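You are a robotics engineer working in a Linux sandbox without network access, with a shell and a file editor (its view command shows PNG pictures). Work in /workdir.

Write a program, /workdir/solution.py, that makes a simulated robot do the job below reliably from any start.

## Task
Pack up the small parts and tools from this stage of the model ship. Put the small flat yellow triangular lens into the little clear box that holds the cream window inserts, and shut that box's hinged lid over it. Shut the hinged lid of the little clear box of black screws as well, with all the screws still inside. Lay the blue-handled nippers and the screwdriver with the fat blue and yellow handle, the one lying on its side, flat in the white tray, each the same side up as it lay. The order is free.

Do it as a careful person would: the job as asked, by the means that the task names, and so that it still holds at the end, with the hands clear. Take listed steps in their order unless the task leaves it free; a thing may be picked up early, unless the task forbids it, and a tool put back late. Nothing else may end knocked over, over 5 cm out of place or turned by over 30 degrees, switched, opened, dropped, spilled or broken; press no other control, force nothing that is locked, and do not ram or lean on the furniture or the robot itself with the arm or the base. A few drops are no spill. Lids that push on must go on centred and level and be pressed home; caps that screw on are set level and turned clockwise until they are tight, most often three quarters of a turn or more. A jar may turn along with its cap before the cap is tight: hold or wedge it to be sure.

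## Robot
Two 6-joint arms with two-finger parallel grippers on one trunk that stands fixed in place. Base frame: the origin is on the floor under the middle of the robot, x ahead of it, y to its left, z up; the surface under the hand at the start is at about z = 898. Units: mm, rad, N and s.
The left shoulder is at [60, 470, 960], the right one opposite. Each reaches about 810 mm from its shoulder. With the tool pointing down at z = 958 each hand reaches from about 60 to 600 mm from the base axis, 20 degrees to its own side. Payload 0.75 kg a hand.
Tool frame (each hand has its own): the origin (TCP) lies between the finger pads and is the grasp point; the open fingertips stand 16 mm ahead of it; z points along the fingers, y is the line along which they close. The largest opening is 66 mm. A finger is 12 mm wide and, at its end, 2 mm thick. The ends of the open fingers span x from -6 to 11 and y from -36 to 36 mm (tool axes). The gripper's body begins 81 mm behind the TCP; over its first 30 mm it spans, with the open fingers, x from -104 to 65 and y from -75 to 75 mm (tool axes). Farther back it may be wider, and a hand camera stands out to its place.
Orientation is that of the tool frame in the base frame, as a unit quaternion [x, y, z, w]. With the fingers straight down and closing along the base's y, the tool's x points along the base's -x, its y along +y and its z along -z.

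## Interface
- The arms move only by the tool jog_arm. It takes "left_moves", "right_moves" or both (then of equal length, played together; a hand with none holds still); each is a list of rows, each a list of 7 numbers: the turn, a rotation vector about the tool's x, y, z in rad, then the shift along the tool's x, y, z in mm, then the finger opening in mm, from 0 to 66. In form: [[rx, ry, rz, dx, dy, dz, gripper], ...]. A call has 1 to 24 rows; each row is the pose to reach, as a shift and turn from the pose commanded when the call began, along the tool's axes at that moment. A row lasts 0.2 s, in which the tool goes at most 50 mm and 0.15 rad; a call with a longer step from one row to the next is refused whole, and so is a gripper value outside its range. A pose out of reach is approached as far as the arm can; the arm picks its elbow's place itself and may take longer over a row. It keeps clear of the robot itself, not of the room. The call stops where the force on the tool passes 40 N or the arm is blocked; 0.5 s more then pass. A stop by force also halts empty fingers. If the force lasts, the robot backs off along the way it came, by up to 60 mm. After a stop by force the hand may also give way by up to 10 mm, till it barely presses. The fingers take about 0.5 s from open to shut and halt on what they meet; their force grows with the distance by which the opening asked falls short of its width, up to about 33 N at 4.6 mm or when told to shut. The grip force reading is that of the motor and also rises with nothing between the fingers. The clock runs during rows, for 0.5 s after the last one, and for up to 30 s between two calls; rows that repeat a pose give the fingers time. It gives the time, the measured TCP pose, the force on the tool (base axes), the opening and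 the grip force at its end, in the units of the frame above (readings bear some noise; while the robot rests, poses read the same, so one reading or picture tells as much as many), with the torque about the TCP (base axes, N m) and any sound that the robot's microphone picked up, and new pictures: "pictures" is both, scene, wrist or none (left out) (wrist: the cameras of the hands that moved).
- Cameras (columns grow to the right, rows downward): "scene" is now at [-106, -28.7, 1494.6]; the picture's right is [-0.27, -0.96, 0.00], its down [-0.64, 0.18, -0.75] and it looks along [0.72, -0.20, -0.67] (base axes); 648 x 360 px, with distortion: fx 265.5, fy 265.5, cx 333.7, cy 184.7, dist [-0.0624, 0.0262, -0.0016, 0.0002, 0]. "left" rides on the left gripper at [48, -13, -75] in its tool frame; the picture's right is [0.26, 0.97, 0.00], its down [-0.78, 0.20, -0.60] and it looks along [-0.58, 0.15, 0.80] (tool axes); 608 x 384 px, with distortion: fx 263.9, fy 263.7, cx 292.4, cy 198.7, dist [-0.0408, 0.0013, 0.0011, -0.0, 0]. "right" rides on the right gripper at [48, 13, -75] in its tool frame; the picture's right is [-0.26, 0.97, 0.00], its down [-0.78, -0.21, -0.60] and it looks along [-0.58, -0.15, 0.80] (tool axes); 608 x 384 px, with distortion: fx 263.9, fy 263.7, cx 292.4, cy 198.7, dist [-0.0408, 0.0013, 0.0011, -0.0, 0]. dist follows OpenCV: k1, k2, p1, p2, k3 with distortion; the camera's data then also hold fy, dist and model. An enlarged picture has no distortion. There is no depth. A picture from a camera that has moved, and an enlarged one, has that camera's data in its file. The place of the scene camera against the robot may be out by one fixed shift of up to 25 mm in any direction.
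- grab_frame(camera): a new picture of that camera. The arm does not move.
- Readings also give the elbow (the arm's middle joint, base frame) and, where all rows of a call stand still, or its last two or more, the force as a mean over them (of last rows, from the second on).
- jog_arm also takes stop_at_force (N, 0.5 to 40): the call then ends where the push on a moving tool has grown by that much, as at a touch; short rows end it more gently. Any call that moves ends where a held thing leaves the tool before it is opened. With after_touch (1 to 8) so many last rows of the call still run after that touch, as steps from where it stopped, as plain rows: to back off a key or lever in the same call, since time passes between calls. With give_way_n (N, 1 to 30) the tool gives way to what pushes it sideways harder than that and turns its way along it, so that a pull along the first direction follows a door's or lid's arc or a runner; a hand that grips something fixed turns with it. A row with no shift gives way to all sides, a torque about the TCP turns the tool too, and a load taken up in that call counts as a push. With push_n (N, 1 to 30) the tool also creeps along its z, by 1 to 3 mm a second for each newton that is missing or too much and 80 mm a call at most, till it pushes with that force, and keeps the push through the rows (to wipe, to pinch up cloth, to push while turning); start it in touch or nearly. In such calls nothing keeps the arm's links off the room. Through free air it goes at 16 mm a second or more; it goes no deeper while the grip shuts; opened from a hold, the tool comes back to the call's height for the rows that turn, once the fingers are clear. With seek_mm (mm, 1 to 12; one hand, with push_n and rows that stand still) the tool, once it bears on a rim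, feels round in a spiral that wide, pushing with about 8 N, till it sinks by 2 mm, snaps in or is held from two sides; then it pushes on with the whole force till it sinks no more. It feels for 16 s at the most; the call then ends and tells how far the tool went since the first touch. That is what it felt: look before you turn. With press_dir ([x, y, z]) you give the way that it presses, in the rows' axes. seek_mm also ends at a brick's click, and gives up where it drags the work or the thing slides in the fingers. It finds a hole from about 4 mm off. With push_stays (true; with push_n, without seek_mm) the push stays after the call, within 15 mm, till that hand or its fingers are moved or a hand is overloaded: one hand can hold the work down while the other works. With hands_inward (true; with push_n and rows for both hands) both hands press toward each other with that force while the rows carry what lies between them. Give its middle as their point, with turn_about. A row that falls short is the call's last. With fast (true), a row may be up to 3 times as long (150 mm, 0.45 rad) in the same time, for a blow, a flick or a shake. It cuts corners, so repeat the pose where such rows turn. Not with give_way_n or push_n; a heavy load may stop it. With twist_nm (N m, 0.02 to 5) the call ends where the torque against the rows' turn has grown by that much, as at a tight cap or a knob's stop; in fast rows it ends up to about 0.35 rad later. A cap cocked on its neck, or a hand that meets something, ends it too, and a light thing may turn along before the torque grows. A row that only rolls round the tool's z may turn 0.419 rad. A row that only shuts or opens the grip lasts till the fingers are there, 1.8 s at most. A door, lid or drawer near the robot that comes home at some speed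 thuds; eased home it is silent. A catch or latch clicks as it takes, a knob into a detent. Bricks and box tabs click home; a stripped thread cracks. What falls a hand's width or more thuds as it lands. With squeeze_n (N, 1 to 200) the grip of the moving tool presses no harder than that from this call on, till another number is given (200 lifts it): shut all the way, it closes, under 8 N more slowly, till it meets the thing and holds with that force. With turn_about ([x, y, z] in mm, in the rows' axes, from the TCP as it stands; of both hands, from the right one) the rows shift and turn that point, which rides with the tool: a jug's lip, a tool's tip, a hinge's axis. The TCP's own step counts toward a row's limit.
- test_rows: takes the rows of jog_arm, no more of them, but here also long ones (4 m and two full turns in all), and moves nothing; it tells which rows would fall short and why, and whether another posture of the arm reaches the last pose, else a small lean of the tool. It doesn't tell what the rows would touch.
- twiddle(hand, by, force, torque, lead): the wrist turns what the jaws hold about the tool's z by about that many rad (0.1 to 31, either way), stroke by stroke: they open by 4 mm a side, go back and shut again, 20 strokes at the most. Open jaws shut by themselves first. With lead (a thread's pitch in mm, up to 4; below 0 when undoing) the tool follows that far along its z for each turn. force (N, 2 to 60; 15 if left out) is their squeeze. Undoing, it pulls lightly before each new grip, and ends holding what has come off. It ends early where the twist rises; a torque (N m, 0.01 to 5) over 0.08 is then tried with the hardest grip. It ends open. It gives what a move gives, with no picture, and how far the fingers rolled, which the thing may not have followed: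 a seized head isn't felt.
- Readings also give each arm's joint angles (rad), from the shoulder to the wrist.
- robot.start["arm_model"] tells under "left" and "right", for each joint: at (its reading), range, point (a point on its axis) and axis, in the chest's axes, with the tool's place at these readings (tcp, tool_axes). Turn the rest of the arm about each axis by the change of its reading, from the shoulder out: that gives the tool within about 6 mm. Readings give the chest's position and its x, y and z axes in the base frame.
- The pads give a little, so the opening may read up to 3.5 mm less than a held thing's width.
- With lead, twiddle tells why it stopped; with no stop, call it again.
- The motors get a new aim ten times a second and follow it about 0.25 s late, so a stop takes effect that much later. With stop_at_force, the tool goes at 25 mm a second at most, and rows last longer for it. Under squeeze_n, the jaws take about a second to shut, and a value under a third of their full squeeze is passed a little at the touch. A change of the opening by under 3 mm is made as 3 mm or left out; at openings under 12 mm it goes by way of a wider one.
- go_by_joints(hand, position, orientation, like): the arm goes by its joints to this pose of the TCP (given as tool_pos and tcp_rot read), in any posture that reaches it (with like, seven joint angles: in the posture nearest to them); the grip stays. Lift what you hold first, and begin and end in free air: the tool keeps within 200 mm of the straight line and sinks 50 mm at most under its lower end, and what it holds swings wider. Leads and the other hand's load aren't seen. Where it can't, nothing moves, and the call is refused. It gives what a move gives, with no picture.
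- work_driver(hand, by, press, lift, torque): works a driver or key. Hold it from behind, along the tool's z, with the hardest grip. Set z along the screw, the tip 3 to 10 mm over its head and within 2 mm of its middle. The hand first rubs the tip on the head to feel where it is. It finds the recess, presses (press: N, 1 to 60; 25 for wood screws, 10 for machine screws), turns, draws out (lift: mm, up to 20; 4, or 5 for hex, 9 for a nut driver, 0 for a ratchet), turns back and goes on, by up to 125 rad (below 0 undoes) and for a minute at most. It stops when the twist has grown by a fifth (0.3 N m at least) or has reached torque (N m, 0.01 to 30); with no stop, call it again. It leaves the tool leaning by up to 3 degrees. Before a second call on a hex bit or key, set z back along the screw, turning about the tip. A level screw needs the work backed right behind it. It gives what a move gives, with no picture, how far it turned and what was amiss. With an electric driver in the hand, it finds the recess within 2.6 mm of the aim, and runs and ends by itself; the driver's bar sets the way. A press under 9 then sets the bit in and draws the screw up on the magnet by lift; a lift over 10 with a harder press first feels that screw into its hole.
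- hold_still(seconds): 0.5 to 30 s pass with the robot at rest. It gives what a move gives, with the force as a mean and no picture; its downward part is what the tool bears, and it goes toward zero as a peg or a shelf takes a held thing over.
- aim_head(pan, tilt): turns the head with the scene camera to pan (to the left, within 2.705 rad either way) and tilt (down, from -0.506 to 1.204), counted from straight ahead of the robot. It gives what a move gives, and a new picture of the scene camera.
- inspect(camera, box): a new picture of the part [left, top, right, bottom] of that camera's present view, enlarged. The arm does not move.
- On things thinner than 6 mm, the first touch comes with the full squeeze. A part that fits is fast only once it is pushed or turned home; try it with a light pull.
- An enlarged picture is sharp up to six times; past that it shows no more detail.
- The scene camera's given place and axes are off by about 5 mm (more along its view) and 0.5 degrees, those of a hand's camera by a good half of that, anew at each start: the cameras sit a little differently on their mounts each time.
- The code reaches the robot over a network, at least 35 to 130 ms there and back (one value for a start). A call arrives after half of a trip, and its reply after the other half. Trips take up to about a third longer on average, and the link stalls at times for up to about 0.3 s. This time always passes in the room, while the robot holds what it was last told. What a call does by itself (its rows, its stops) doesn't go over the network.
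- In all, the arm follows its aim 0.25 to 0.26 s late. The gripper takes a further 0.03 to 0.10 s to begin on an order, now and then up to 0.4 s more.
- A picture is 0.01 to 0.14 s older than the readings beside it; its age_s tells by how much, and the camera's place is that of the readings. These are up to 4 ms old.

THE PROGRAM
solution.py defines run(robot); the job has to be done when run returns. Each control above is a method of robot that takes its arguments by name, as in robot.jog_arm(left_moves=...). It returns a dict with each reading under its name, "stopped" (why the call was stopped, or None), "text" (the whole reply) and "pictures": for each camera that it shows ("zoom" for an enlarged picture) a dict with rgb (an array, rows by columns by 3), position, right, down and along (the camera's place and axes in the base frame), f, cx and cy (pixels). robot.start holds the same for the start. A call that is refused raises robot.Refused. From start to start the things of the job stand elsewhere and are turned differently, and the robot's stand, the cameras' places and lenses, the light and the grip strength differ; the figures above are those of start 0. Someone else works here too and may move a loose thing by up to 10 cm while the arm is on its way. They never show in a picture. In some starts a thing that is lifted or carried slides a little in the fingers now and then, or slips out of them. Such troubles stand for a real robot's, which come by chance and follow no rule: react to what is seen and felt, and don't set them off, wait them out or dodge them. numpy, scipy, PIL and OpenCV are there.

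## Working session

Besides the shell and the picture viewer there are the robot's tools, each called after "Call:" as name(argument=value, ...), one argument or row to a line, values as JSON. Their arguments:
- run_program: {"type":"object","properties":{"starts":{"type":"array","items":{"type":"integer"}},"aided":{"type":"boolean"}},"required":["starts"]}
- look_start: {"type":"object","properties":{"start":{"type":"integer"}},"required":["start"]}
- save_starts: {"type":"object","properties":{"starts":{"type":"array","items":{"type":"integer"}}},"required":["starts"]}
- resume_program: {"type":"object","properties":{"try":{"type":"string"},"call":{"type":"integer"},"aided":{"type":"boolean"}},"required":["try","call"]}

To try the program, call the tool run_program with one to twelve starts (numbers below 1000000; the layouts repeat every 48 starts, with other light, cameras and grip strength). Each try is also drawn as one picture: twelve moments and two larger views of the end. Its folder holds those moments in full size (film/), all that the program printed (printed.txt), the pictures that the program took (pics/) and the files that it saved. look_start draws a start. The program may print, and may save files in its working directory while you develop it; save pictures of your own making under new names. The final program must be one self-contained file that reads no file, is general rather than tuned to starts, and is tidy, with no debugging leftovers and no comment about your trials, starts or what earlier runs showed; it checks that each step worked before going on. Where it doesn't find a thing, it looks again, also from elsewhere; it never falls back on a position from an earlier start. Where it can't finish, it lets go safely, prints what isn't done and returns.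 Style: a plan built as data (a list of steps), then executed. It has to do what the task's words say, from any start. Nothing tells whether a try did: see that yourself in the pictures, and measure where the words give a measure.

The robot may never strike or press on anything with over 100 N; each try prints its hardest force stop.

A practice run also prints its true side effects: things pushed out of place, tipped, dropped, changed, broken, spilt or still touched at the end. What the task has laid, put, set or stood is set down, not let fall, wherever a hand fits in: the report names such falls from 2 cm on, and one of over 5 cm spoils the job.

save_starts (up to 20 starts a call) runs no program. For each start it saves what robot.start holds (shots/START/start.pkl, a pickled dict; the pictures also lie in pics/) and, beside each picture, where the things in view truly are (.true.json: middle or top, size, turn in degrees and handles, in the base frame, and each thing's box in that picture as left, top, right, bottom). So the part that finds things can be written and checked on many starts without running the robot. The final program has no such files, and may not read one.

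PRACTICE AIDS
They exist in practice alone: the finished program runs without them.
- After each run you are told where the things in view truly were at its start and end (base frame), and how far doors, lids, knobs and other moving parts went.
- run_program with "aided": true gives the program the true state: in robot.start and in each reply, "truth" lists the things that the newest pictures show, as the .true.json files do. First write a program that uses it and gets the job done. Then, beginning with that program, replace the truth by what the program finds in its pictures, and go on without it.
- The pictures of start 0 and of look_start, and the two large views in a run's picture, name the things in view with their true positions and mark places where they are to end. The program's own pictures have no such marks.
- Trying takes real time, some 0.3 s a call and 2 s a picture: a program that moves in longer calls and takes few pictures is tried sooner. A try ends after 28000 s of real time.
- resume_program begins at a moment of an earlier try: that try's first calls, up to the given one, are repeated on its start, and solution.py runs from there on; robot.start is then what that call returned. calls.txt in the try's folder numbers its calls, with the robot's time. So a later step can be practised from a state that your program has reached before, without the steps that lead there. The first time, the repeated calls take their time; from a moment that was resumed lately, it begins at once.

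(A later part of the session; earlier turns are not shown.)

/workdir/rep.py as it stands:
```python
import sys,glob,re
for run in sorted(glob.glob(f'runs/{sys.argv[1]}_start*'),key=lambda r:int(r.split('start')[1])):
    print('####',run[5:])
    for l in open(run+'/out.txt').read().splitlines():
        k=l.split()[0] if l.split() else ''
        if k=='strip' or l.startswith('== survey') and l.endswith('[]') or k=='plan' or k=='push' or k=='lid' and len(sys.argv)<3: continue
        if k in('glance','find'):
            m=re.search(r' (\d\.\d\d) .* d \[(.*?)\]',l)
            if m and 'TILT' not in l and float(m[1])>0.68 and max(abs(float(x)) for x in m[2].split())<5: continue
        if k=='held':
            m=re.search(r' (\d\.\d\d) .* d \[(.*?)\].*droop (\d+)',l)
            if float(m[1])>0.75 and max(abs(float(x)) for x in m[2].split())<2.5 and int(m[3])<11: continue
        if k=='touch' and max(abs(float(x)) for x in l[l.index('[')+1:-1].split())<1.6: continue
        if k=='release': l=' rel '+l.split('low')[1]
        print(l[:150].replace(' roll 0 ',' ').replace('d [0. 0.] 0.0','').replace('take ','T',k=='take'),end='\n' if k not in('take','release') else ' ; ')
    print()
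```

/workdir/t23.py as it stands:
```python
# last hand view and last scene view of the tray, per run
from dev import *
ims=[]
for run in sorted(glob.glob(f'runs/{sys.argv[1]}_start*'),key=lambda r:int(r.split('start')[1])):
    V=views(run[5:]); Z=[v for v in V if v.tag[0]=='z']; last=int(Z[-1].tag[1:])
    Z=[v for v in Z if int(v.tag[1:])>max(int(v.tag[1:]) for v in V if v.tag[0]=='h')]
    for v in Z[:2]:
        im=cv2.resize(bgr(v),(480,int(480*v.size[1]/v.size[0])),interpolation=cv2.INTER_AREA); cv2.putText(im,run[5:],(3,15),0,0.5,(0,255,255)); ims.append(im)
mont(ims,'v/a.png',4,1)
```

Call:
run_program(
  starts=[6,9,19,12,13,16],
)

```text
start 6: the program ran to its end; ended at 539 s after 319 calls; force stops 0; side effects: none; picture: runs/017_start6/film.png
truly, at the start (base frame, mm): yellow lens middle [434.0, 180.0, 898.0], turned -161.0 degrees; window box middle [329.0, 242.0, 905.0], turned 99.0 degrees; window box lid middle [291.0, 236.0, 939.0], turned to 105.0 degrees (shut 0.0, open 150.0); screw box lid middle [427.0, -10.0, 938.0], turned to 105.0 degrees (shut 0.0, open 178.0); sprue nippers middle [510.0, -30.0, 902.0], turned -90.0 degrees; parts tray top [430.0, -160.0, 900.0], turned 0.0 degrees; cross-head screwdriver middle [321.0, -70.0, 910.0], turned -17.0 degrees; window insert middle [328.0, 257.0, 903.0], turned -134.0 degrees; window insert middle [340.0, 258.0, 903.0], turned -138.0 degrees; window insert middle [313.0, 254.0, 903.0], turned -87.0 degrees; window insert middle [330.0, 243.0, 903.0], turned -173.0 degrees; window insert middle [343.0, 246.0, 903.0], turned -87.0 degrees; window insert middle [314.0, 241.0, 903.0], turned -123.0 degrees; window insert middle [345.0, 231.0, 903.0], turned -94.0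 degrees; window insert middle [333.0, 227.0, 903.0], turned -158.0 degrees; window insert middle [317.0, 226.0, 903.0], turned -129.0 degrees
truly, at the end (base frame, mm): yellow lens middle [355.0, 224.0, 913.0], turned -164.0 degrees; window box middle [329.0, 242.0, 905.0], turned 99.0 degrees; window box lid middle [291.0, 236.0, 939.0], turned to 105.0 degrees (shut 0.0, open 150.0); screw box lid middle [386.0, -11.0, 917.0], turned to -0.0 degrees (shut 0.0, open 178.0); sprue nippers middle [425.0, -183.0, 905.0], turned 179.0 degrees; parts tray top [432.0, -161.0, 900.0], turned 0.0 degrees; cross-head screwdriver middle [421.0, -159.0, 914.0], turned 6.0 degrees; port frame screw middle [254.0, -636.0, 913.0], turned to 0.0 degrees (shut 0.0, open 3240.0); window insert middle [313.0, 254.0, 903.0], turned -87.0 degrees; window insert middle [328.0, 257.0, 903.0], turned -134.0 degrees; window insert middle [340.0, 258.0, 903.0], turned -138.0 degrees; window insert middle [314.0, 241.0, 903.0], turned -123.0 degrees; window insert middle [330.0, 243.0, 903.0], turned -173.0 degrees; window insert middle [343.0, 246.0, 903.0], turned -87.0 degrees; window insert middle [317.0, 226.0, 903.0], turned -129.0 degrees; window insert middle [333.0, 227.0, 903.0], turned -158.0 degrees
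truly, parts that move: window box lid turns from 0 (shut) to 150 (open) degrees: 105 at the start, 105 to 105 on the way, 105 at the end; screw box lid turns from 0 (shut) to 178 (open) degrees: 105 at the start, -0 to 105 on the way, -0 at the end; nipper handle turns from 0 (shut) to 16 (open) degrees: -0 at the start, -0 to -0 on the way, -0 at the end; tweezers leg turns from 0 (shut) to 5 (open) degrees: -0 at the start, -0 to -0 on the way, -0 at the end; port frame screw turns from 0 (shut) to 3240 (open) degrees: 0 at the start, 0 to 0 on the way, 0 at the end
put the lens in the box of inserts: DROP
the fingers can't get hold of the yellow lens
put the lens in the box of inserts: no hand gets at the yellow lens
the fingers can't get hold of the yellow lens
put the lens in the box of inserts: no hand gets at the yellow lens
the fingers can't get hold of the yellow lens
put the lens in the box of inserts: no hand gets at the yellow lens
the fingers can't get hold of the yellow lens
put the lens in the box of inserts: no hand gets at the yellow lens
the fingers can't get hold of the yellow lens
put the lens in the box of inserts: no hand gets at the yellow lens
the fingers can't get hold of the yellow lens
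put the lens in the box of inserts: no hand gets at the yellow lens
the fingers can't get hold of the yellow lens
put the lens in the box of inserts: no hand gets at the yellow lens
lay the nippers in the tray: DROP
lay the screwdriver in the tray: DROP
not done: put the lens in the box of inserts
not done: shut the box of inserts

start 9: the program ran to its end; ended at 878 s after 566 calls; force stops 0; side effects: none; picture: runs/017_start9/film.png
truly, at the start (base frame, mm): yellow lens middle [293.0, 61.0, 898.0], turned 10.0 degrees; window box middle [397.0, 78.0, 905.0], turned -23.0 degrees; window box lid middle [412.0, 113.0, 939.0], turned to 105.0 degrees (shut 0.0, open 150.0); screw box lid middle [427.0, -10.0, 938.0], turned to 105.0 degrees (shut 0.0, open 178.0); sprue nippers middle [510.0, -30.0, 902.0], turned -90.0 degrees; parts tray top [430.0, -160.0, 900.0], turned 0.0 degrees; cross-head screwdriver middle [321.0, -70.0, 910.0], turned -17.0 degrees; window insert middle [383.0, 83.0, 903.0], turned 80.0 degrees; window insert middle [379.0, 70.0, 903.0], turned 144.0 degrees; window insert middle [390.0, 97.0, 903.0], turned 109.0 degrees; window insert middle [393.0, 64.0, 903.0], turned 151.0 degrees; window insert middle [397.0, 76.0, 903.0], turned 65.0 degrees; window insert middle [405.0, 91.0, 903.0], turned 115.0 degrees; window insert middle [405.0, 60.0, 903.0], turned 100.0 degrees; window insert middle [410.0, 70.0, 903.0], turned 104.0 degrees; window insert middle [416.0, 85.0, 903.0], turned 151.0 degrees
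truly, at the end (base frame, mm): yellow lens middle [392.0, 80.0, 905.0], turned 64.0 degrees; window box middle [396.0, 76.0, 905.0], turned -24.0 degrees; window box lid middle [396.0, 76.0, 916.0], turned to -0.0 degrees (shut 0.0, open 150.0); screw box lid middle [387.0, -10.0, 917.0], turned to -0.0 degrees (shut 0.0, open 178.0); sprue nippers middle [429.0, -179.0, 905.0], turned 180.0 degrees; parts tray top [430.0, -160.0, 900.0], turned 0.0 degrees; cross-head screwdriver middle [425.0, -162.0, 915.0], turned -92.0 degrees; port frame screw middle [254.0, -636.0, 913.0], turned to 0.0 degrees (shut 0.0, open 3240.0); metal ship frame middle [335.0, -680.0, 903.0], turned -90.0 degrees; bridge deck middle [348.0, 713.0, 907.0], turned -90.0 degrees; model holder stand middle [560.0, -442.0, 930.0], turned -90.0 degrees; pipette middle [543.0, 508.0, 905.0], turned 8.0 degrees; parts tray middle [430.0, -160.0, 907.0], turned 0.0 degrees; black pigment tub middle [534.0, -589.0, 922.0], turned -90.0 degrees; cable clip middle [557.0, 405.0, 906.0], turned -62.0 degrees; white charging plug middle [527.0, 569.0, 900.0], turned 180.0 degrees
truly, parts that move: window box lid turns from 0 (shut) to 150 (open) degrees: 105 at the start, -0 to 105 on the way, -0 at the end; screw box lid turns from 0 (shut) to 178 (open) degrees: 105 at the start, -0 to 105 on the way, -0 at the end; nipper handle turns from 0 (shut) to 16 (open) degrees: -0 at the start, -0 to -0 on the way, -0 at the end; work light key slides from 0 (shut) to 1 (open) mm: -0 at the start, -0 to -0 on the way, -0 at the end; tweezers leg turns from 0 (shut) to 5 (open) degrees: -0 at the start, -0 to -0 on the way, -0 at the end; port frame screw turns from 0 (shut) to 3240 (open) degrees: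 0 at the start, 0 to 0 on the way, 0 at the end
put the lens in the box of inserts: DROP
lay the nippers in the tray: DROP
lay the screwdriver in the tray: DROP

start 19: the program ran to its end; ended at 591 s after 325 calls; force stops 0; side effects: none; picture: runs/017_start19/film.png
truly, at the start (base frame, mm): yellow lens middle [340.0, 66.0, 898.0], turned -59.0 degrees; window box middle [450.0, 103.0, 905.0], turned 36.0 degrees; window box lid middle [427.0, 134.0, 939.0], turned to 105.0 degrees (shut 0.0, open 150.0); screw box lid middle [427.0, -110.0, 938.0], turned to 105.0 degrees (shut 0.0, open 178.0); sprue nippers middle [480.0, -79.0, 901.0], turned 110.0 degrees; parts tray top [430.0, -260.0, 900.0], turned 0.0 degrees; cross-head screwdriver middle [321.0, -170.0, 910.0], turned -17.0 degrees; screw box middle [390.0, -110.0, 905.0], turned -90.0 degrees; parts tray middle [430.0, -260.0, 907.0], turned 0.0 degrees; window insert middle [430.0, 106.0, 903.0], turned 169.0 degrees; window insert middle [439.0, 93.0, 903.0], turned 140.0 degrees; window insert middle [443.0, 116.0, 903.0], turned 175.0 degrees; window insert middle [448.0, 84.0, 903.0], turned -156.0 degrees; window insert middle [451.0, 102.0, 903.0], turned 125.0 degrees; window insert middle [453.0, 123.0, 903.0], turned -150.0 degrees; window insert middle [460.0, 92.0, 903.0], turned -149.0 degrees
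truly, at the end (base frame, mm): yellow lens middle [457.0, 103.0, 905.0], turned -11.0 degrees; window box middle [452.0, 100.0, 905.0], turned 36.0 degrees; window box lid middle [452.0, 100.0, 916.0], turned to -0.0 degrees (shut 0.0, open 150.0); screw box lid middle [387.0, -109.0, 917.0], turned to -0.0 degrees (shut 0.0, open 178.0); sprue nippers middle [432.0, -241.0, 905.0], turned 2.0 degrees; parts tray top [430.0, -260.0, 900.0], turned 0.0 degrees; cross-head screwdriver middle [388.0, -262.0, 918.0], turned 152.0 degrees; bridge deck middle [348.0, 613.0, 907.0], turned -90.0 degrees; nipper handle middle [443.0, -286.0, 905.0], turned to -0.0 degrees (shut 0.0, open 16.0); parts tray middle [430.0, -260.0, 907.0], turned 0.0 degrees; port frame screw middle [254.0, -736.0, 913.0], turned to 0.0 degrees (shut 0.0, open 3240.0); white charging plug middle [526.0, 469.0, 900.0], turned 180.0 degrees; pipette middle [543.0, 408.0, 905.0], turned 8.0 degrees; model holder stand middle [560.0, -542.0, 930.0], turned -90.0 degrees; water bottle cap middle [350.0, 810.0, 1051.0], turned -90.0 degrees; screw box middle [386.0, -109.0, 905.0], turned -89.0 degrees
truly, parts that move: window box lid turns from 0 (shut) to 150 (open) degrees: 105 at the start, -0 to 105 on the way, -0 at the end; screw box lid turns from 0 (shut) to 178 (open) degrees: 105 at the start, -0 to 105 on the way, -0 at the end; nipper handle turns from 0 (shut) to 16 (open) degrees: -0 at the start, -0 to -0 on the way, -0 at the end; work light key slides from 0 (shut) to 1 (open) mm: -0 at the start, -0 to -0 on the way, -0 at the end; tweezers leg turns from 0 (shut) to 5 (open) degrees: -0 at the start, -0 to -0 on the way, -0 at the end; port frame screw turns from 0 (shut) to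 3240 (open) degrees: 0 at the start, 0 to 0 on the way, 0 at the end
put the lens in the box of inserts: DROP
lay the nippers in the tray: DROP
lay the screwdriver in the tray: DROP
no hand can take the screwdriver from where it lies
keep the screwdriver the same side up: no hand gets at the screwdriver
no hand can take the screwdriver from where it lies
keep the screwdriver the same side up: no hand gets at the screwdriver
no hand can take the screwdriver from where it lies
keep the screwdriver the same side up: no hand gets at the screwdriver
no hand can take the screwdriver from where it lies
keep the screwdriver the same side up: no hand gets at the screwdriver
no hand can take the screwdriver from where it lies
keep the screwdriver the same side up: no hand gets at the screwdriver
no hand can take the screwdriver from where it lies
keep the screwdriver the same side up: no hand gets at the screwdriver
no hand can take the screwdriver from where it lies
keep the screwdriver the same side up: no hand gets at the screwdriver
no hand can take the screwdriver from where it lies
keep the screwdriver the same side up: no hand gets at the screwdriver
no hand can take the screwdriver from where it lies
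lay the screwdriver in the tray: no hand gets at the screwdriver
no hand can take the screwdriver from where it lies
lay the screwdriver in the tray: no hand gets at the screwdriver
no hand can take the screwdriver from where it lies
lay the screwdriver in the tray: no hand gets at the screwdriver
no hand can take the screwdriver from where it lies
lay the screwdriver in the tray: no hand gets at the screwdriver
no hand can take the screwdriver from where it lies
lay the screwdriver in the tray: no hand gets at the screwdriver
no hand can take the screwdriver from where it lies
lay the screwdriver in the tray: no hand gets at the screwdriver
no hand can take the screwdriver from where it lies
lay the screwdriver in the tray: no hand gets at the screwdriver
not done: keep the screwdriver the same side up
not done: lay the screwdriver in the tray

start 12: the program ran to its end; ended at 915 s after 603 calls; force stops 0; side effects: none; picture: runs/017_start12/film.png
truly, at the start (base frame, mm): yellow lens middle [375.0, 178.0, 898.0], turned 78.0 degrees; window box middle [265.0, 97.0, 905.0], turned -150.0 degrees; window box lid middle [285.0, 64.0, 939.0], turned to 105.0 degrees (shut 0.0, open 150.0); screw box lid middle [427.0, -60.0, 938.0], turned to 105.0 degrees (shut 0.0, open 178.0); sprue nippers middle [510.0, -80.0, 902.0], turned -90.0 degrees; parts tray top [430.0, -210.0, 900.0], turned 0.0 degrees; cross-head screwdriver middle [321.0, -120.0, 910.0], turned -17.0 degrees; window insert middle [269.0, 116.0, 903.0], turned 18.0 degrees; window insert middle [257.0, 109.0, 903.0], turned 25.0 degrees; window insert middle [277.0, 106.0, 903.0], turned -46.0 degrees; window insert middle [246.0, 101.0, 903.0], turned -26.0 degrees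; window insert middle [264.0, 98.0, 903.0], turned -61.0 degrees; window insert middle [251.0, 91.0, 903.0], turned -22.0 degrees; window insert middle [284.0, 92.0, 903.0], turned -17.0 degrees; window insert middle [271.0, 83.0, 903.0], turned -11.0 degrees; window insert middle [260.0, 78.0, 903.0], turned 24.0 degrees
truly, at the end (base frame, mm): yellow lens middle [266.0, 105.0, 905.0], turned 17.0 degrees; window box middle [263.0, 98.0, 905.0], turned -150.0 degrees; window box lid middle [263.0, 98.0, 916.0], turned to -0.0 degrees (shut 0.0, open 150.0); screw box lid middle [387.0, -60.0, 917.0], turned to -0.0 degrees (shut 0.0, open 178.0); sprue nippers middle [430.0, -230.0, 905.0], turned 180.0 degrees; parts tray top [430.0, -210.0, 900.0], turned 0.0 degrees; cross-head screwdriver middle [426.0, -213.0, 914.0], turned -6.0 degrees; bridge deck middle [348.0, 663.0, 907.0], turned -90.0 degrees; parts tray middle [430.0, -210.0, 907.0], turned 0.0 degrees; window insert middle [268.0, 117.0, 903.0], turned 18.0 degrees; metal ship frame middle [335.0, -730.0, 903.0], turned -90.0 degrees; window insert middle [255.0, 110.0, 903.0], turned 24.0 degrees; nipper handle middle [421.0, -185.0, 905.0], turned to -0.0 degrees (shut 0.0, open 16.0); model holder stand middle [560.0, -492.0, 930.0], turned -90.0 degrees; pipette middle [543.0, 458.0, 905.0], turned 8.0 degrees; window insert middle [244.0, 102.0, 903.0], turned -26.0 degrees
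truly, parts that move: window box lid turns from 0 (shut) to 150 (open) degrees: 105 at the start, -0 to 105 on the way, -0 at the end; screw box lid turns from 0 (shut) to 178 (open) degrees: 105 at the start, -0 to 105 on the way, -0 at the end; nipper handle turns from 0 (shut) to 16 (open) degrees: -0 at the start, -0 to -0 on the way, -0 at the end; tweezers leg turns from 0 (shut) to 5 (open) degrees: -0 at the start, -0 to -0 on the way, -0 at the end; lamp remote key slides from 0 (shut) to 1 (open) mm: -0 at the start, -0 to -0 on the way, -0 at the end; work light key slides from 0 (shut) to 1 (open) mm: -0 at the start, -0 to -0 on the way, -0 at the end
put the lens in the box of inserts: DROP
lay the nippers in the tray: DROP
lay the screwdriver in the tray: DROP

start 13: the program ran to its end; ended at 536 s after 296 calls; force stops 0; side effects: none; picture: runs/017_start13/film.png
truly, at the start (base frame, mm): yellow lens middle [263.0, 87.0, 898.0], turned 57.0 degrees; window box middle [363.0, 226.0, 905.0], turned 142.0 degrees; window box lid middle [339.0, 196.0, 939.0], turned to 105.0 degrees (shut 0.0, open 150.0); screw box lid middle [427.0, -10.0, 938.0], turned to 105.0 degrees (shut 0.0, open 178.0); sprue nippers middle [510.0, -30.0, 902.0], turned -90.0 degrees; parts tray top [430.0, -160.0, 900.0], turned 0.0 degrees; cross-head screwdriver middle [321.0, -70.0, 910.0], turned -17.0 degrees; small screw middle [373.0, -26.0, 903.0], turned 139.0 degrees; small screw middle [374.0, -18.0, 903.0], turned -78.0 degrees; small screw middle [382.0, -26.0, 903.0], turned -31.0 degrees; small screw middle [381.0, -18.0, 903.0], turned 148.0 degrees; small screw middle [390.0, -26.0, 903.0], turned -60.0 degrees; small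 screw middle [382.0, -10.0, 903.0], turned 130.0 degrees; small screw middle [381.0, -2.0, 903.0], turned 143.0 degrees; screw box middle [390.0, -10.0, 905.0], turned -90.0 degrees; window insert middle [343.0, 224.0, 903.0], turned -44.0 degrees
truly, at the end (base frame, mm): yellow lens middle [364.0, 226.0, 905.0], turned -134.0 degrees; window box middle [365.0, 228.0, 905.0], turned 142.0 degrees; window box lid middle [365.0, 228.0, 916.0], turned to -0.0 degrees (shut 0.0, open 150.0); screw box lid middle [387.0, -9.0, 917.0], turned to -0.0 degrees (shut 0.0, open 178.0); sprue nippers middle [429.0, -180.0, 905.0], turned 180.0 degrees; parts tray top [429.0, -160.0, 900.0], turned 0.0 degrees; cross-head screwdriver middle [425.0, -163.0, 914.0], turned -7.0 degrees; port frame screw middle [254.0, -636.0, 913.0], turned to 0.0 degrees (shut 0.0, open 3240.0); window insert middle [361.0, 246.0, 903.0], turned -94.0 degrees; window insert middle [353.0, 238.0, 903.0], turned -90.0 degrees; window insert middle [344.0, 225.0, 903.0], turned -44.0 degrees; window insert middle [372.0, 240.0, 903.0], turned -43.0 degrees; window insert middle [354.0, 217.0, 903.0], turned -79.0 degrees; window insert middle [384.0, 231.0, 903.0], turned -50.0 degrees; window insert middle [377.0, 219.0, 903.0], turned -114.0 degrees; window insert middle [367.0, 207.0, 903.0], turned -85.0 degrees
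truly, parts that move: window box lid turns from 0 (shut) to 150 (open) degrees: 105 at the start, -0 to 105 on the way, -0 at the end; screw box lid turns from 0 (shut) to 178 (open) degrees: 105 at the start, -0 to 105 on the way, -0 at the end; nipper handle turns from 0 (shut) to 16 (open) degrees: -0 at the start, -0 to -0 on the way, -0 at the end; tweezers leg turns from 0 (shut) to 5 (open) degrees: -0 at the start, -0 to -0 on the way, -0 at the end; port frame screw turns from 0 (shut) to 3240 (open) degrees: 0 at the start, 0 to 0 on the way, 0 at the end
put the lens in the box of inserts: DROP
lay the nippers in the tray: DROP
lay the screwdriver in the tray: DROP

start 16: the program ran to its end; ended at 1128 s after 712 calls; force stops 0; side effects: none; picture: runs/017_start16/film.png
truly, at the start (base frame, mm): yellow lens middle [256.0, 111.0, 898.0], turned 174.0 degrees; window box middle [318.0, 122.0, 905.0], turned -88.0 degrees; window box lid middle [356.0, 123.0, 939.0], turned to 105.0 degrees (shut 0.0, open 150.0); screw box lid middle [427.0, -10.0, 938.0], turned to 105.0 degrees (shut 0.0, open 178.0); sprue nippers middle [510.0, -30.0, 902.0], turned -90.0 degrees; parts tray top [430.0, -160.0, 900.0], turned 0.0 degrees; cross-head screwdriver middle [321.0, -70.0, 910.0], turned -17.0 degrees; window insert middle [316.0, 137.0, 903.0], turned 15.0 degrees; window insert middle [303.0, 135.0, 903.0], turned 80.0 degrees; window insert middle [332.0, 137.0, 903.0], turned 45.0 degrees; window insert middle [316.0, 121.0, 903.0], turned 1.0 degrees; window insert middle [304.0, 120.0, 903.0], turned 87.0 degrees; window insert middle [333.0, 121.0, 903.0], turned 51.0 degrees; window insert middle [306.0, 107.0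, 903.0], turned 36.0 degrees; window insert middle [317.0, 107.0, 903.0], turned 40.0 degrees; window insert middle [333.0, 108.0, 903.0], turned 86.0 degrees
truly, at the end (base frame, mm): yellow lens middle [309.0, 115.0, 905.0], turned -180.0 degrees; window box middle [314.0, 121.0, 905.0], turned -88.0 degrees; window box lid middle [314.0, 121.0, 916.0], turned to -0.0 degrees (shut 0.0, open 150.0); screw box lid middle [388.0, -5.0, 917.0], turned to -0.0 degrees (shut 0.0, open 178.0); sprue nippers middle [429.0, -182.0, 905.0], turned 179.0 degrees; parts tray top [431.0, -164.0, 900.0], turned 0.0 degrees; cross-head screwdriver middle [426.0, -163.0, 915.0], turned 79.0 degrees; metal ship frame middle [335.0, -680.0, 903.0], turned -90.0 degrees; bridge deck middle [348.0, 713.0, 907.0], turned -90.0 degrees; window insert middle [300.0, 133.0, 903.0], turned 80.0 degrees; window insert middle [313.0, 136.0, 903.0], turned 15.0 degrees; window insert middle [329.0, 135.0, 903.0], turned 44.0 degrees; model holder stand middle [560.0, -442.0, 930.0], turned -90.0 degrees; window insert middle [300.0, 119.0, 903.0], turned 86.0 degrees; window insert middle [330.0, 119.0, 903.0], turned 51.0 degrees; window insert middle [302.0, 106.0, 903.0], turned 36.0 degrees
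truly, parts that move: window box lid turns from 0 (shut) to 150 (open) degrees: 105 at the start, -0 to 105 on the way, -0 at the end; screw box lid turns from 0 (shut) to 178 (open) degrees: 105 at the start, -0 to 105 on the way, -0 at the end; nipper handle turns from 0 (shut) to 16 (open) degrees: -0 at the start, -0 to -0 on the way, -0 at the end; tweezers leg turns from 0 (shut) to 5 (open) degrees: -0 at the start, -0 to -0 on the way, -0 at the end
put the lens in the box of inserts: DROP
put the lens in the box of inserts: the left hand met something on its way down
lay the nippers in the tray: DROP
lay the screwdriver in the tray: DROP
no hand can take the screwdriver from where it lies
no hand can take the screwdriver from where it lies
no hand can take the screwdriver from where it lies
```

```bash
cd /workdir && python3 rep.py 017 | cut -c1-200 | awk '!/^!!/ || !s[$0]++' | grep -v "25 0.[0-4]" | grep -v "^ touch" | uniq | awk '/####/{n=0} n++<48'; sed -i 's/for v in Z\[:2\]/for v in Z[:int(sys.argv[2]) if len(sys.argv)>2 else 2]/; s/mont(ims,.v\/a.png.,4,1)/mont(ims,"v\/a.png",3 if len(sys.argv)>2 else 4,1)/' t23.py; python3 t23.py 017 1
```

```text
#### 017_start6
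T97 yellow lens left lean 0 flip 0 [-2.  3.  1.] ; DROP 114 yellow lens 6 8 [323. 242.  33.] None
!! put the lens in the box of inserts: DROP
 find low lens None 0.99 [364.  231.7   0. ] -163 d [-65.7  49.8] -2.4   
T130 yellow lens left lean 0 flip 0 [-2.  3.  1.] ;  glance low lens 20 0.76 [354.1 227.6   0. ] -37 d [-9.9 -4.1] 126.6   
!! the fingers can't get hold of the yellow lens
SHOVE 133 yellow lens
!! put the lens in the box of inserts: no hand gets at the yellow lens
 find low lens 25 0.99 [363.9 231.7   0. ] -163 d [9.9 4. ] -126.4   
T137 yellow lens left lean 0 flip 0 [-2.  3.  1.] ;  glance low lens 20 0.78 [354.  227.8   0. ] -36 d [-10.   -3.8] 127.0   
SHOVE 140 yellow lens
 find low lens 25 0.99 [363.9 231.7   0. ] -163 d [9.9 3.9] -126.9   
T144 yellow lens left lean 0 flip 0 [-2.  3.  1.] ;  glance low lens 20 0.73 [353.8 227.6   0. ] -37 d [-10.1  -4. ] 126.2   
SHOVE 147 yellow lens
 find low lens 25 0.99 [363.9 231.7   0. ] -163 d [10.1  4. ] -126.2   
T151 yellow lens left lean 0 flip 0 [-2.  3.  1.] ;  glance low lens 20 0.77 [353.9 227.5   0. ] -37 d [-10.   -4.2] 126.4   
SHOVE 154 yellow lens
 find low lens 25 0.99 [363.9 231.6   0. ] -163 d [10.1  4.1] -126.5   
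T158 yellow lens left lean 0 flip 0 [-2.  3.  1.] ;  glance low lens 20 0.76 [354.1 227.6   0. ] -37 d [-9.8 -4. ] 126.2   
SHOVE 161 yellow lens
 find low lens 25 0.99 [363.9 231.7   0. ] -163 d [9.8 4.1] -126.1   
T165 yellow lens left lean 0 flip 0 [-2.  3.  1.] ;  glance low lens 20 0.76 [354.  227.6   0. ] -37 d [-9.9 -4.1] 126.2   
SHOVE 168 yellow lens
 find low lens 25 0.99 [363.9 231.7   0. ] -163 d [9.9 4. ] -126.1   
T172 yellow lens left lean 0 flip 0 [-2.  3.  1.] ;  glance low lens 20 0.76 [353.8 227.6   0. ] -37 d [-10.1  -4. ] 126.3   
SHOVE 175 yellow lens
 find low lens 25 0.99 [363.9 231.7   0. ] -163 d [10.1  4. ] -126.4   
T179 nippers right lean 25 flip 3 [ 38. -20.   4.] ;  touch [1.7 0.4 1.6]
DROP 205 nippers 6 8 [ 427. -161.   37.] None
!! lay the nippers in the tray: DROP
 find nippers None 0.84 [ 490.3 -112.    12.1] -154 d [   2.3 -126.3] -63.3   
T221 nippers right lean 0 flip 3 [38. 20.  4.] ;  touch [ 0.4 -0.   3. ]
 rel  6.5 ;  find nippers 25 0.90 [ 464.9 -165.1    3.5] 179 d [-3.4 -5.7] -1.5   
T255 screwdriver right lean 0 flip 3 [-28.   0.  12.] ; DROP 271 screwdriver 6 9 [ 400. -155.   46.] None
!! lay the screwdriver in the tray: DROP
 find ewdriver None 0.72 [ 409.  -147.4    2.5] 4 d [ 92.4 -76. ] 19.9  TILT 16 
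T287 screwdriver right lean 0 flip 3 [-28.   0.  12.] ;  glance ewdriver 20 0.79 [ 403.4 -147.8    8.5] 3 d [-5.5 -0.5] 1.2  TILT 12 
 glance ewdriver 20 0.90 [ 403.9 -148.1    8.4] 3 d [ 0.4 -0.2] 0.1  TILT 12 
 rel  3.6 ; !! not done: put the lens in the box of inserts
!! not done: shut the box of inserts

#### 017_start9
T98 yellow lens left lean 0 flip 0 [-2.  3.  1.] ; DROP 120 yellow lens 5 7 [403.  74.  35.] None
 find low lens None 0.97 [355.6  79.8   0. ] -170 d [60.7 24.5] 48.2   
T137 yellow lens left lean 0 flip 3 [2. 3. 1.] ;  rel  7.6 ;  find low lens 25 0.96 [392.5  78.    7. ] -112 d [-5.8  1.2] -6.7   
T196 nippers right lean 25 flip 3 [ 38. -20.   4.] ;  touch [-0.3  2.4  0.4]
DROP 214 nippers 0 8 [486. -54.  36.] None
 find nippers 25 0.95 [491.2   4.5   0. ] -97 d [-3.2 -7.5] -6.1   
T219 nippers right lean 25 flip 3 [ 38. -20.   4.] ;  rel  3.4 ; T253 screwdriver right lean 0 flip 3 [-28.   0.  12.] ; DROP 269 screwdriver 7 9 [ 423. -165.   44.] None
 find ewdriver None 0.75 [ 418.4 -173.2    3.5] -7 d [  95.3 -101.6] 10.8   
 ROLLED 87
T285 screwdriver right lean -5 roll 26 flip 3 [-28.   0.  12.] ;  rel  0.5 ;  find ewdriver 25 0.83 [ 289.2 -181.7    0. ] -90 d [ 9.  -0.8] 0.6   
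 ROLLED 102
T323 screwdriver right lean 0 roll 26 flip 3 [-28.   0.  12.] ;  rel  0.1 ;  find ewdriver 25 0.83 [ 244.4 -182.8    0. ] -91 d [-36.7  -1.4] -1.0   
 ROLLED 138
T357 screwdriver right lean 0 roll 26 flip 3 [-28.   0.  12.] ;  rel  0.4 ;  find ewdriver 25 0.88 [ 265.3 -183.     0. ] -91 d [15.2 -1. ] -0.4   
 ROLLED 138
T392 screwdriver right lean 0 roll 26 flip 3 [-28.   0.  12.] ;  rel  0.1 ;  find ewdriver 25 0.87 [ 262.6 -183.3    0. ] -90 d [11.  -1.3] 0.5   
 ROLLED 138
T427 screwdriver right lean 0 roll 26 flip 3 [-28.   0.  12.] ;  rel  0.5 ;  find ewdriver 25 0.81 [ 257.8 -182.7    0. ] -89 d [ 6.8 -1.1] 0.6   
 ROLLED 105
T465 screwdriver right lean 0 roll 26 flip 3 [-28.   0.  12.] ;  rel  0.4 ;  find ewdriver 25 0.88 [ 262.5 -183.     0. ] -89 d [11.1 -1. ] 1.1   
 ROLLED 45
T500 screwdriver right lean 0 roll 22 flip 3 [-28.   0.  12.] ;  rel  -0.2 ;  find ewdriver 25 0.82 [ 261.2 -183.4    0. ] -90 d [ 8.7 -1.3] 0.2   
 ROLLED -9
T533 screwdriver right lean 0 flip 3 [-28.   0.  12.] ;  rel  3.7 ;  ROLLED -9

#### 017_start12
T97 yellow lens left lean 0 flip 3 [-4. -0.  1.] ; DROP 118 yellow lens 3 8 [316. 138.  34.] None
 find low lens 25 0.97 [346.1 159.4   0. ] -166 d [-30.2 -21.3] -16.3   
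 find  inserts None 0.25 [263.9 102.2   0. ] -150  lid 0  
== survey 196 missing ['box of window inserts']
T196 nippers right lean 15 flip 3 [ 38. -20.   4.] ; DROP 214 nippers 0 8 [486. -93.  37.] None
 find  inserts None 0.25 [263.9 102.2   0. ] -150  lid 0  
 find nippers 25 0.98 [481.6 -33.2   0. ] -91 d [-10.2  -4.2] -1.8   
== survey 229 missing ['box of window inserts']
 find  inserts None 0.25 [263.9 102.2   0. ] -150  lid 0  
== survey 274 missing ['box of window inserts']
T274 screwdriver right lean 0 flip 3 [-28.   0.  12.] ; DROP 290 screwdriver 6 9 [ 411. -196.   44.] None
 find  inserts None 0.25 [263.9 102.2   0. ] -150  lid 0  
 find ewdriver None 0.81 [ 422.9 -207.4    3.5] -8 d [100.5 -92.2] 8.6   
== survey 306 missing ['box of window inserts']
 ROLLED 81
T306 screwdriver right lean 0 roll 26 flip 3 [-28.   0.  12.] ;  touch [2.  0.8 0.4]
 find  inserts None 0.25 [263.9 102.2   0. ] -150  lid 0  
 find ewdriver 25 0.86 [ 292.1 -182.8    0. ] -90 d [ 6.5 -0.9] 0.4   
== survey 355 missing ['box of window inserts']
 ROLLED 51
 find  inserts None 0.25 [263.9 102.2   0. ] -150  lid 0  
 find ewdriver 25 0.79 [ 295.5 -183.8    0. ] -89 d [11.2 -1.2] 1.1   
== survey 397 missing ['box of window inserts']
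 ROLLED -18
T397 screwdriver right lean 0 roll -9 flip 3 [-28.   0.  12.] ;  touch [0.9 1.4 2.4]
 find  inserts None 0.25 [263.9 102.2   0. ] -150  lid 0  
 find ewdriver 25 0.80 [ 307.1 -179.9    0. ] -89 d [8.3 0.7] 1.2   
== survey 440 missing ['box of window inserts']
 ROLLED -51
 find  inserts None 0.25 [263.9 102.2   0. ] -150  lid 0  
 find ewdriver 25 0.84 [ 313.4 -183.7    0. ] -89 d [ 9.7 -1. ] 1.6   
== survey 483 missing ['box of window inserts']
 ROLLED -66
 find  inserts None 0.25 [263.9 102.2   0. ] -150  lid 0  
== survey 522 missing ['box of window inserts']
 ROLLED -90
 find  inserts None 0.25 [263.9 102.2   0. ] -150  lid 0  
 find ewdriver 25 0.79 [ 292.5 -183.2    0. ] -90 d [-11.   -1.1] 0.3   
== survey 565 missing ['box of window inserts']
 find  inserts None 0.25 [263.9 102.2   0. ] -150  lid 0  
== survey 603 missing ['box of window inserts']

#### 017_start13
T96 yellow lens left lean 0 flip 0 [-2.  3.  1.] ; DROP 116 yellow lens 5 15 [357. 146.  32.] None
 find low lens None 0.97 [327.4 126.2   0. ] 106 d [59.2 42. ] -81.7   
T131 yellow lens left lean 0 flip 0 [-2.  3.  1.] ;  rel  7.6 ; T189 nippers right lean 25 flip 3 [ 38. -20.   4.] ; DROP 212 nippers 2 8 [471. -90.  36.] None
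 find nippers 25 0.74 [491.3 -14.3   2.1] -100 d [ -3.8 -31. ] -10.0  TILT 14 
T217 nippers right lean 30 flip 3 [ 38. -20.   4.] ;  glance nippers 20 0.83 [491.3 -14.5   2.1] -100 d [ 0.  -0.3] 0.4  TILT 14 
 glance nippers 20 0.79 [491.2 -14.6   2.2] -99 d [-0.1 -0.1] 0.2  TILT 14 
 rel  4.1 ; T246 screwdriver right lean 0 flip 3 [-28.   0.  12.] ; DROP 262 screwdriver 1 9 [347. -92.  46.] None
 find ewdriver 25 0.89 [317.5 -68.2   0. ] -17 d [-6.4  0.6] 0.4   
T268 screwdriver right lean 0 flip 3 [-28.   0.  12.] ;  rel  3.4 ; 
#### 017_start16
T96 yellow lens left lean 0 flip 3 [ 4. -0.  1.] ;  held 114 0.65 w 16.2 d [ 0.4  0.1 -0.1] [-0.   9.7 -0. ] droop 10
DROP 117 yellow lens 1 4 [299. 119.  36.] None
T123 yellow lens left lean 0 flip 3 [-2.  3.  1.] ;  held 142 0.64 w 16.0 d [ 0.6 -0.   0. ] [ 0.   0.3 -0. ] droop 0
 held 145 0.64 w 16.0 d [ 0.5 -0.   0. ] [ 0.   0.3 -0. ] droop 0
 held 148 0.64 w 16.0 d [ 0.5 -0.   0. ] [ 0.   0.7 -0. ] droop 1
!! put the lens in the box of inserts: the left hand met something on its way down
 find low lens None 0.96 [319.6 117.7   7. ] -48 d [57.6  7.5] 135.8   
T197 nippers right lean 25 flip 3 [ 38. -20.   4.] ; DROP 224 nippers 7 8 [ 438. -160.   45.] None
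 find nippers None 0.87 [499.8 -74.8  22.6] -134 d [  3.6 -86.4] -43.3  TILT 11 
T240 nippers right lean 5 flip 3 [54. 29.  4.] ;  glance nippers 20 0.96 [496.2 -70.4  23.6] -133 d [-3.6  4.4] 1.1  TILT 11 
 glance nippers 20 0.92 [496.5 -70.3  23.6] -133 d [0.2 0.2] 0.2  TILT 11 
 held 264 0.97 w 6.1 d [ 2.5 -0.4 -0.7] [-2.  -1.  -1.9] droop 2
 rel  5.7 ; T285 screwdriver right lean 0 flip 3 [-28.   0.  12.] ; DROP 304 screwdriver 5 9 [ 404. -140.   55.] None
 find ewdriver 25 0.65 [333.9 -41.    0. ] 173 d [ 6.8 30. ] -169.9   
 find ewdriver None 0.89 [403.  -49.3   0. ] -7 d [69.1 -8.3] 180.0   
 ROLLED 93
!! no hand can take the screwdriver from where it lies
SHOVE 320 screwdriver
 find ewdriver 25 0.85 [439.2 -48.7   0. ] -5 d [36.2  0.6] 1.4   
 ROLLED 93
SHOVE 343 screwdriver
 find ewdriver 25 0.86 [423.6 -75.1   0. ] -28 d [-15.6 -26.4] -22.3   
 ROLLED 99
T362 screwdriver right lean -10 roll 26 flip 3 [-28.   0.  12.] ;  touch [0.4 0.8 4.4]
 rel  1.7 ;  find ewdriver 25 0.91 [ 312.8 -111.9    0. ] 30 d [  9.6 -16.4] 0.1   
 ROLLED 93
T414 screwdriver right lean 0 roll 26 flip 0 [-28.   0.  12.] ;  touch [2.6 1.3 1.4]
 rel  -0.0 ;  ROLLED 117
T464 screwdriver right lean 0 roll 26 flip 0 [-28.   0.  12.] ;  touch [2.3 1.5 1.1]
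 rel  0.5 ;  find ewdriver 25 0.87 [ 320.5 -132.9    0. ] 59 d [ 16.  -10.1] -0.7   
 ROLLED 117
T508 screwdriver right lean 0 roll 26 flip 3 [-28.   0.  12.] ;  touch [2.  1.4 1. ]
 rel  2.1 ;  find ewdriver 25 0.93 [338.8  -0.5   0. ] 118 d [36.2 20.7] -2.6   
 ROLLED 120
SHOVE 557 screwdriver
 find ewdriver 25 0.87 [323.4 -34.3   0. ] 163 d [-15.3 -33.8] 46.0   
 ROLLED 120
T576 screwdriver left lean -15 roll 26 flip 0 [-28.   0.  12.] ;  touch [ 0.2 -1.7  1.3]
 rel  1.2 ;  find ewdriver 25 0.90 [427.6 172.5   0. ] 149 d [11.  13.5] -1.6   
 ROLLED 60
T628 screwdriver left lean 0 roll 26 flip 3 [-28.   0.  12.] ;  rel  0.5 ;  find ewdriver 25 0.91 [ 312.2 -103.9    0. ] -119 d [ 17.6 -11.1] 0.8   
T671 screwdriver right lean 0 flip 3 [-28.   0.  12.] ;  rel  4.3 ;  ROLLED 9

#### 017_start19
 find nippers 25 0.98 [489.7 -96.5   0. ] 89 d [-30.1  21.1] -20.1   
T97 yellow lens left lean 0 flip 3 [-2.  3.  1.] ;  held 115 0.59 w 16.0 d [0. 0. 0.] [0. 0. 0.] droop 0
DROP 118 yellow lens 4 7 [439.  89.  35.] None
 find low lens None 0.97 [400.1  78.2   0. ] -53 d [56.3 16.7] 5.2   
T134 yellow lens left lean 5 flip 0 [-4. -0.  1.] ;  held 159 0.54 w 15.6 d [-0.5  0.   0. ] [ 0.   0.9 -0.1] droop 1
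 held 162 0.36 w 15.6 d [-0.5  0.   0. ] [ 0.   0.9 -0.1] droop 1
 rel  7.1 ; T203 nippers right lean 25 flip 0 [ 38. -20.   4.] ; DROP 220 nippers 3 13 [ 467. -120.   36.] None
 find nippers 25 0.93 [ 464.8 -128.3    0. ] 73 d [-24.3 -32. ] -15.9   
T226 nippers right lean 15 flip 0 [ 38. -20.   4.] ;  rel  3.8 ; T263 screwdriver right lean 0 flip 3 [-28.   0.  12.] ; DROP 280 screwdriver 7 12 [ 406. -259.   45.] None
 find ewdriver None 0.84 [ 398.7 -268.5    3.5] -119 d [ 71.7 -94.9] -101.5   
 ROLLED -57
SHOVE 295 screwdriver
!! keep the screwdriver the same side up: no hand gets at the screwdriver
 ROLLED -57
SHOVE 297 screwdriver
 ROLLED -57
SHOVE 299 screwdriver
 ROLLED -57
SHOVE 301 screwdriver
 ROLLED -57
SHOVE 303 screwdriver
 ROLLED -57
SHOVE 305 screwdriver
 ROLLED -57
SHOVE 307 screwdriver
 ROLLED -57
SHOVE 309 screwdriver
 ROLLED -57
SHOVE 311 screwdriver
!! lay the screwdriver in the tray: no hand gets at the screwdriver
 ROLLED -57
SHOVE 313 screwdriver
 ROLLED -57
SHOVE 315 screwdriver
 ROLLED -57
SHOVE 317 screwdriver
 ROLLED -57
SHOVE 319 screwdriver
 ROLLED -57
SHOVE 321 screwdriver
 ROLLED -57
SHOVE 323 screwdriver
 ROLLED -57
!! not done: keep the screwdriver the same side up
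!! not done: lay the screwdriver in the tray
```

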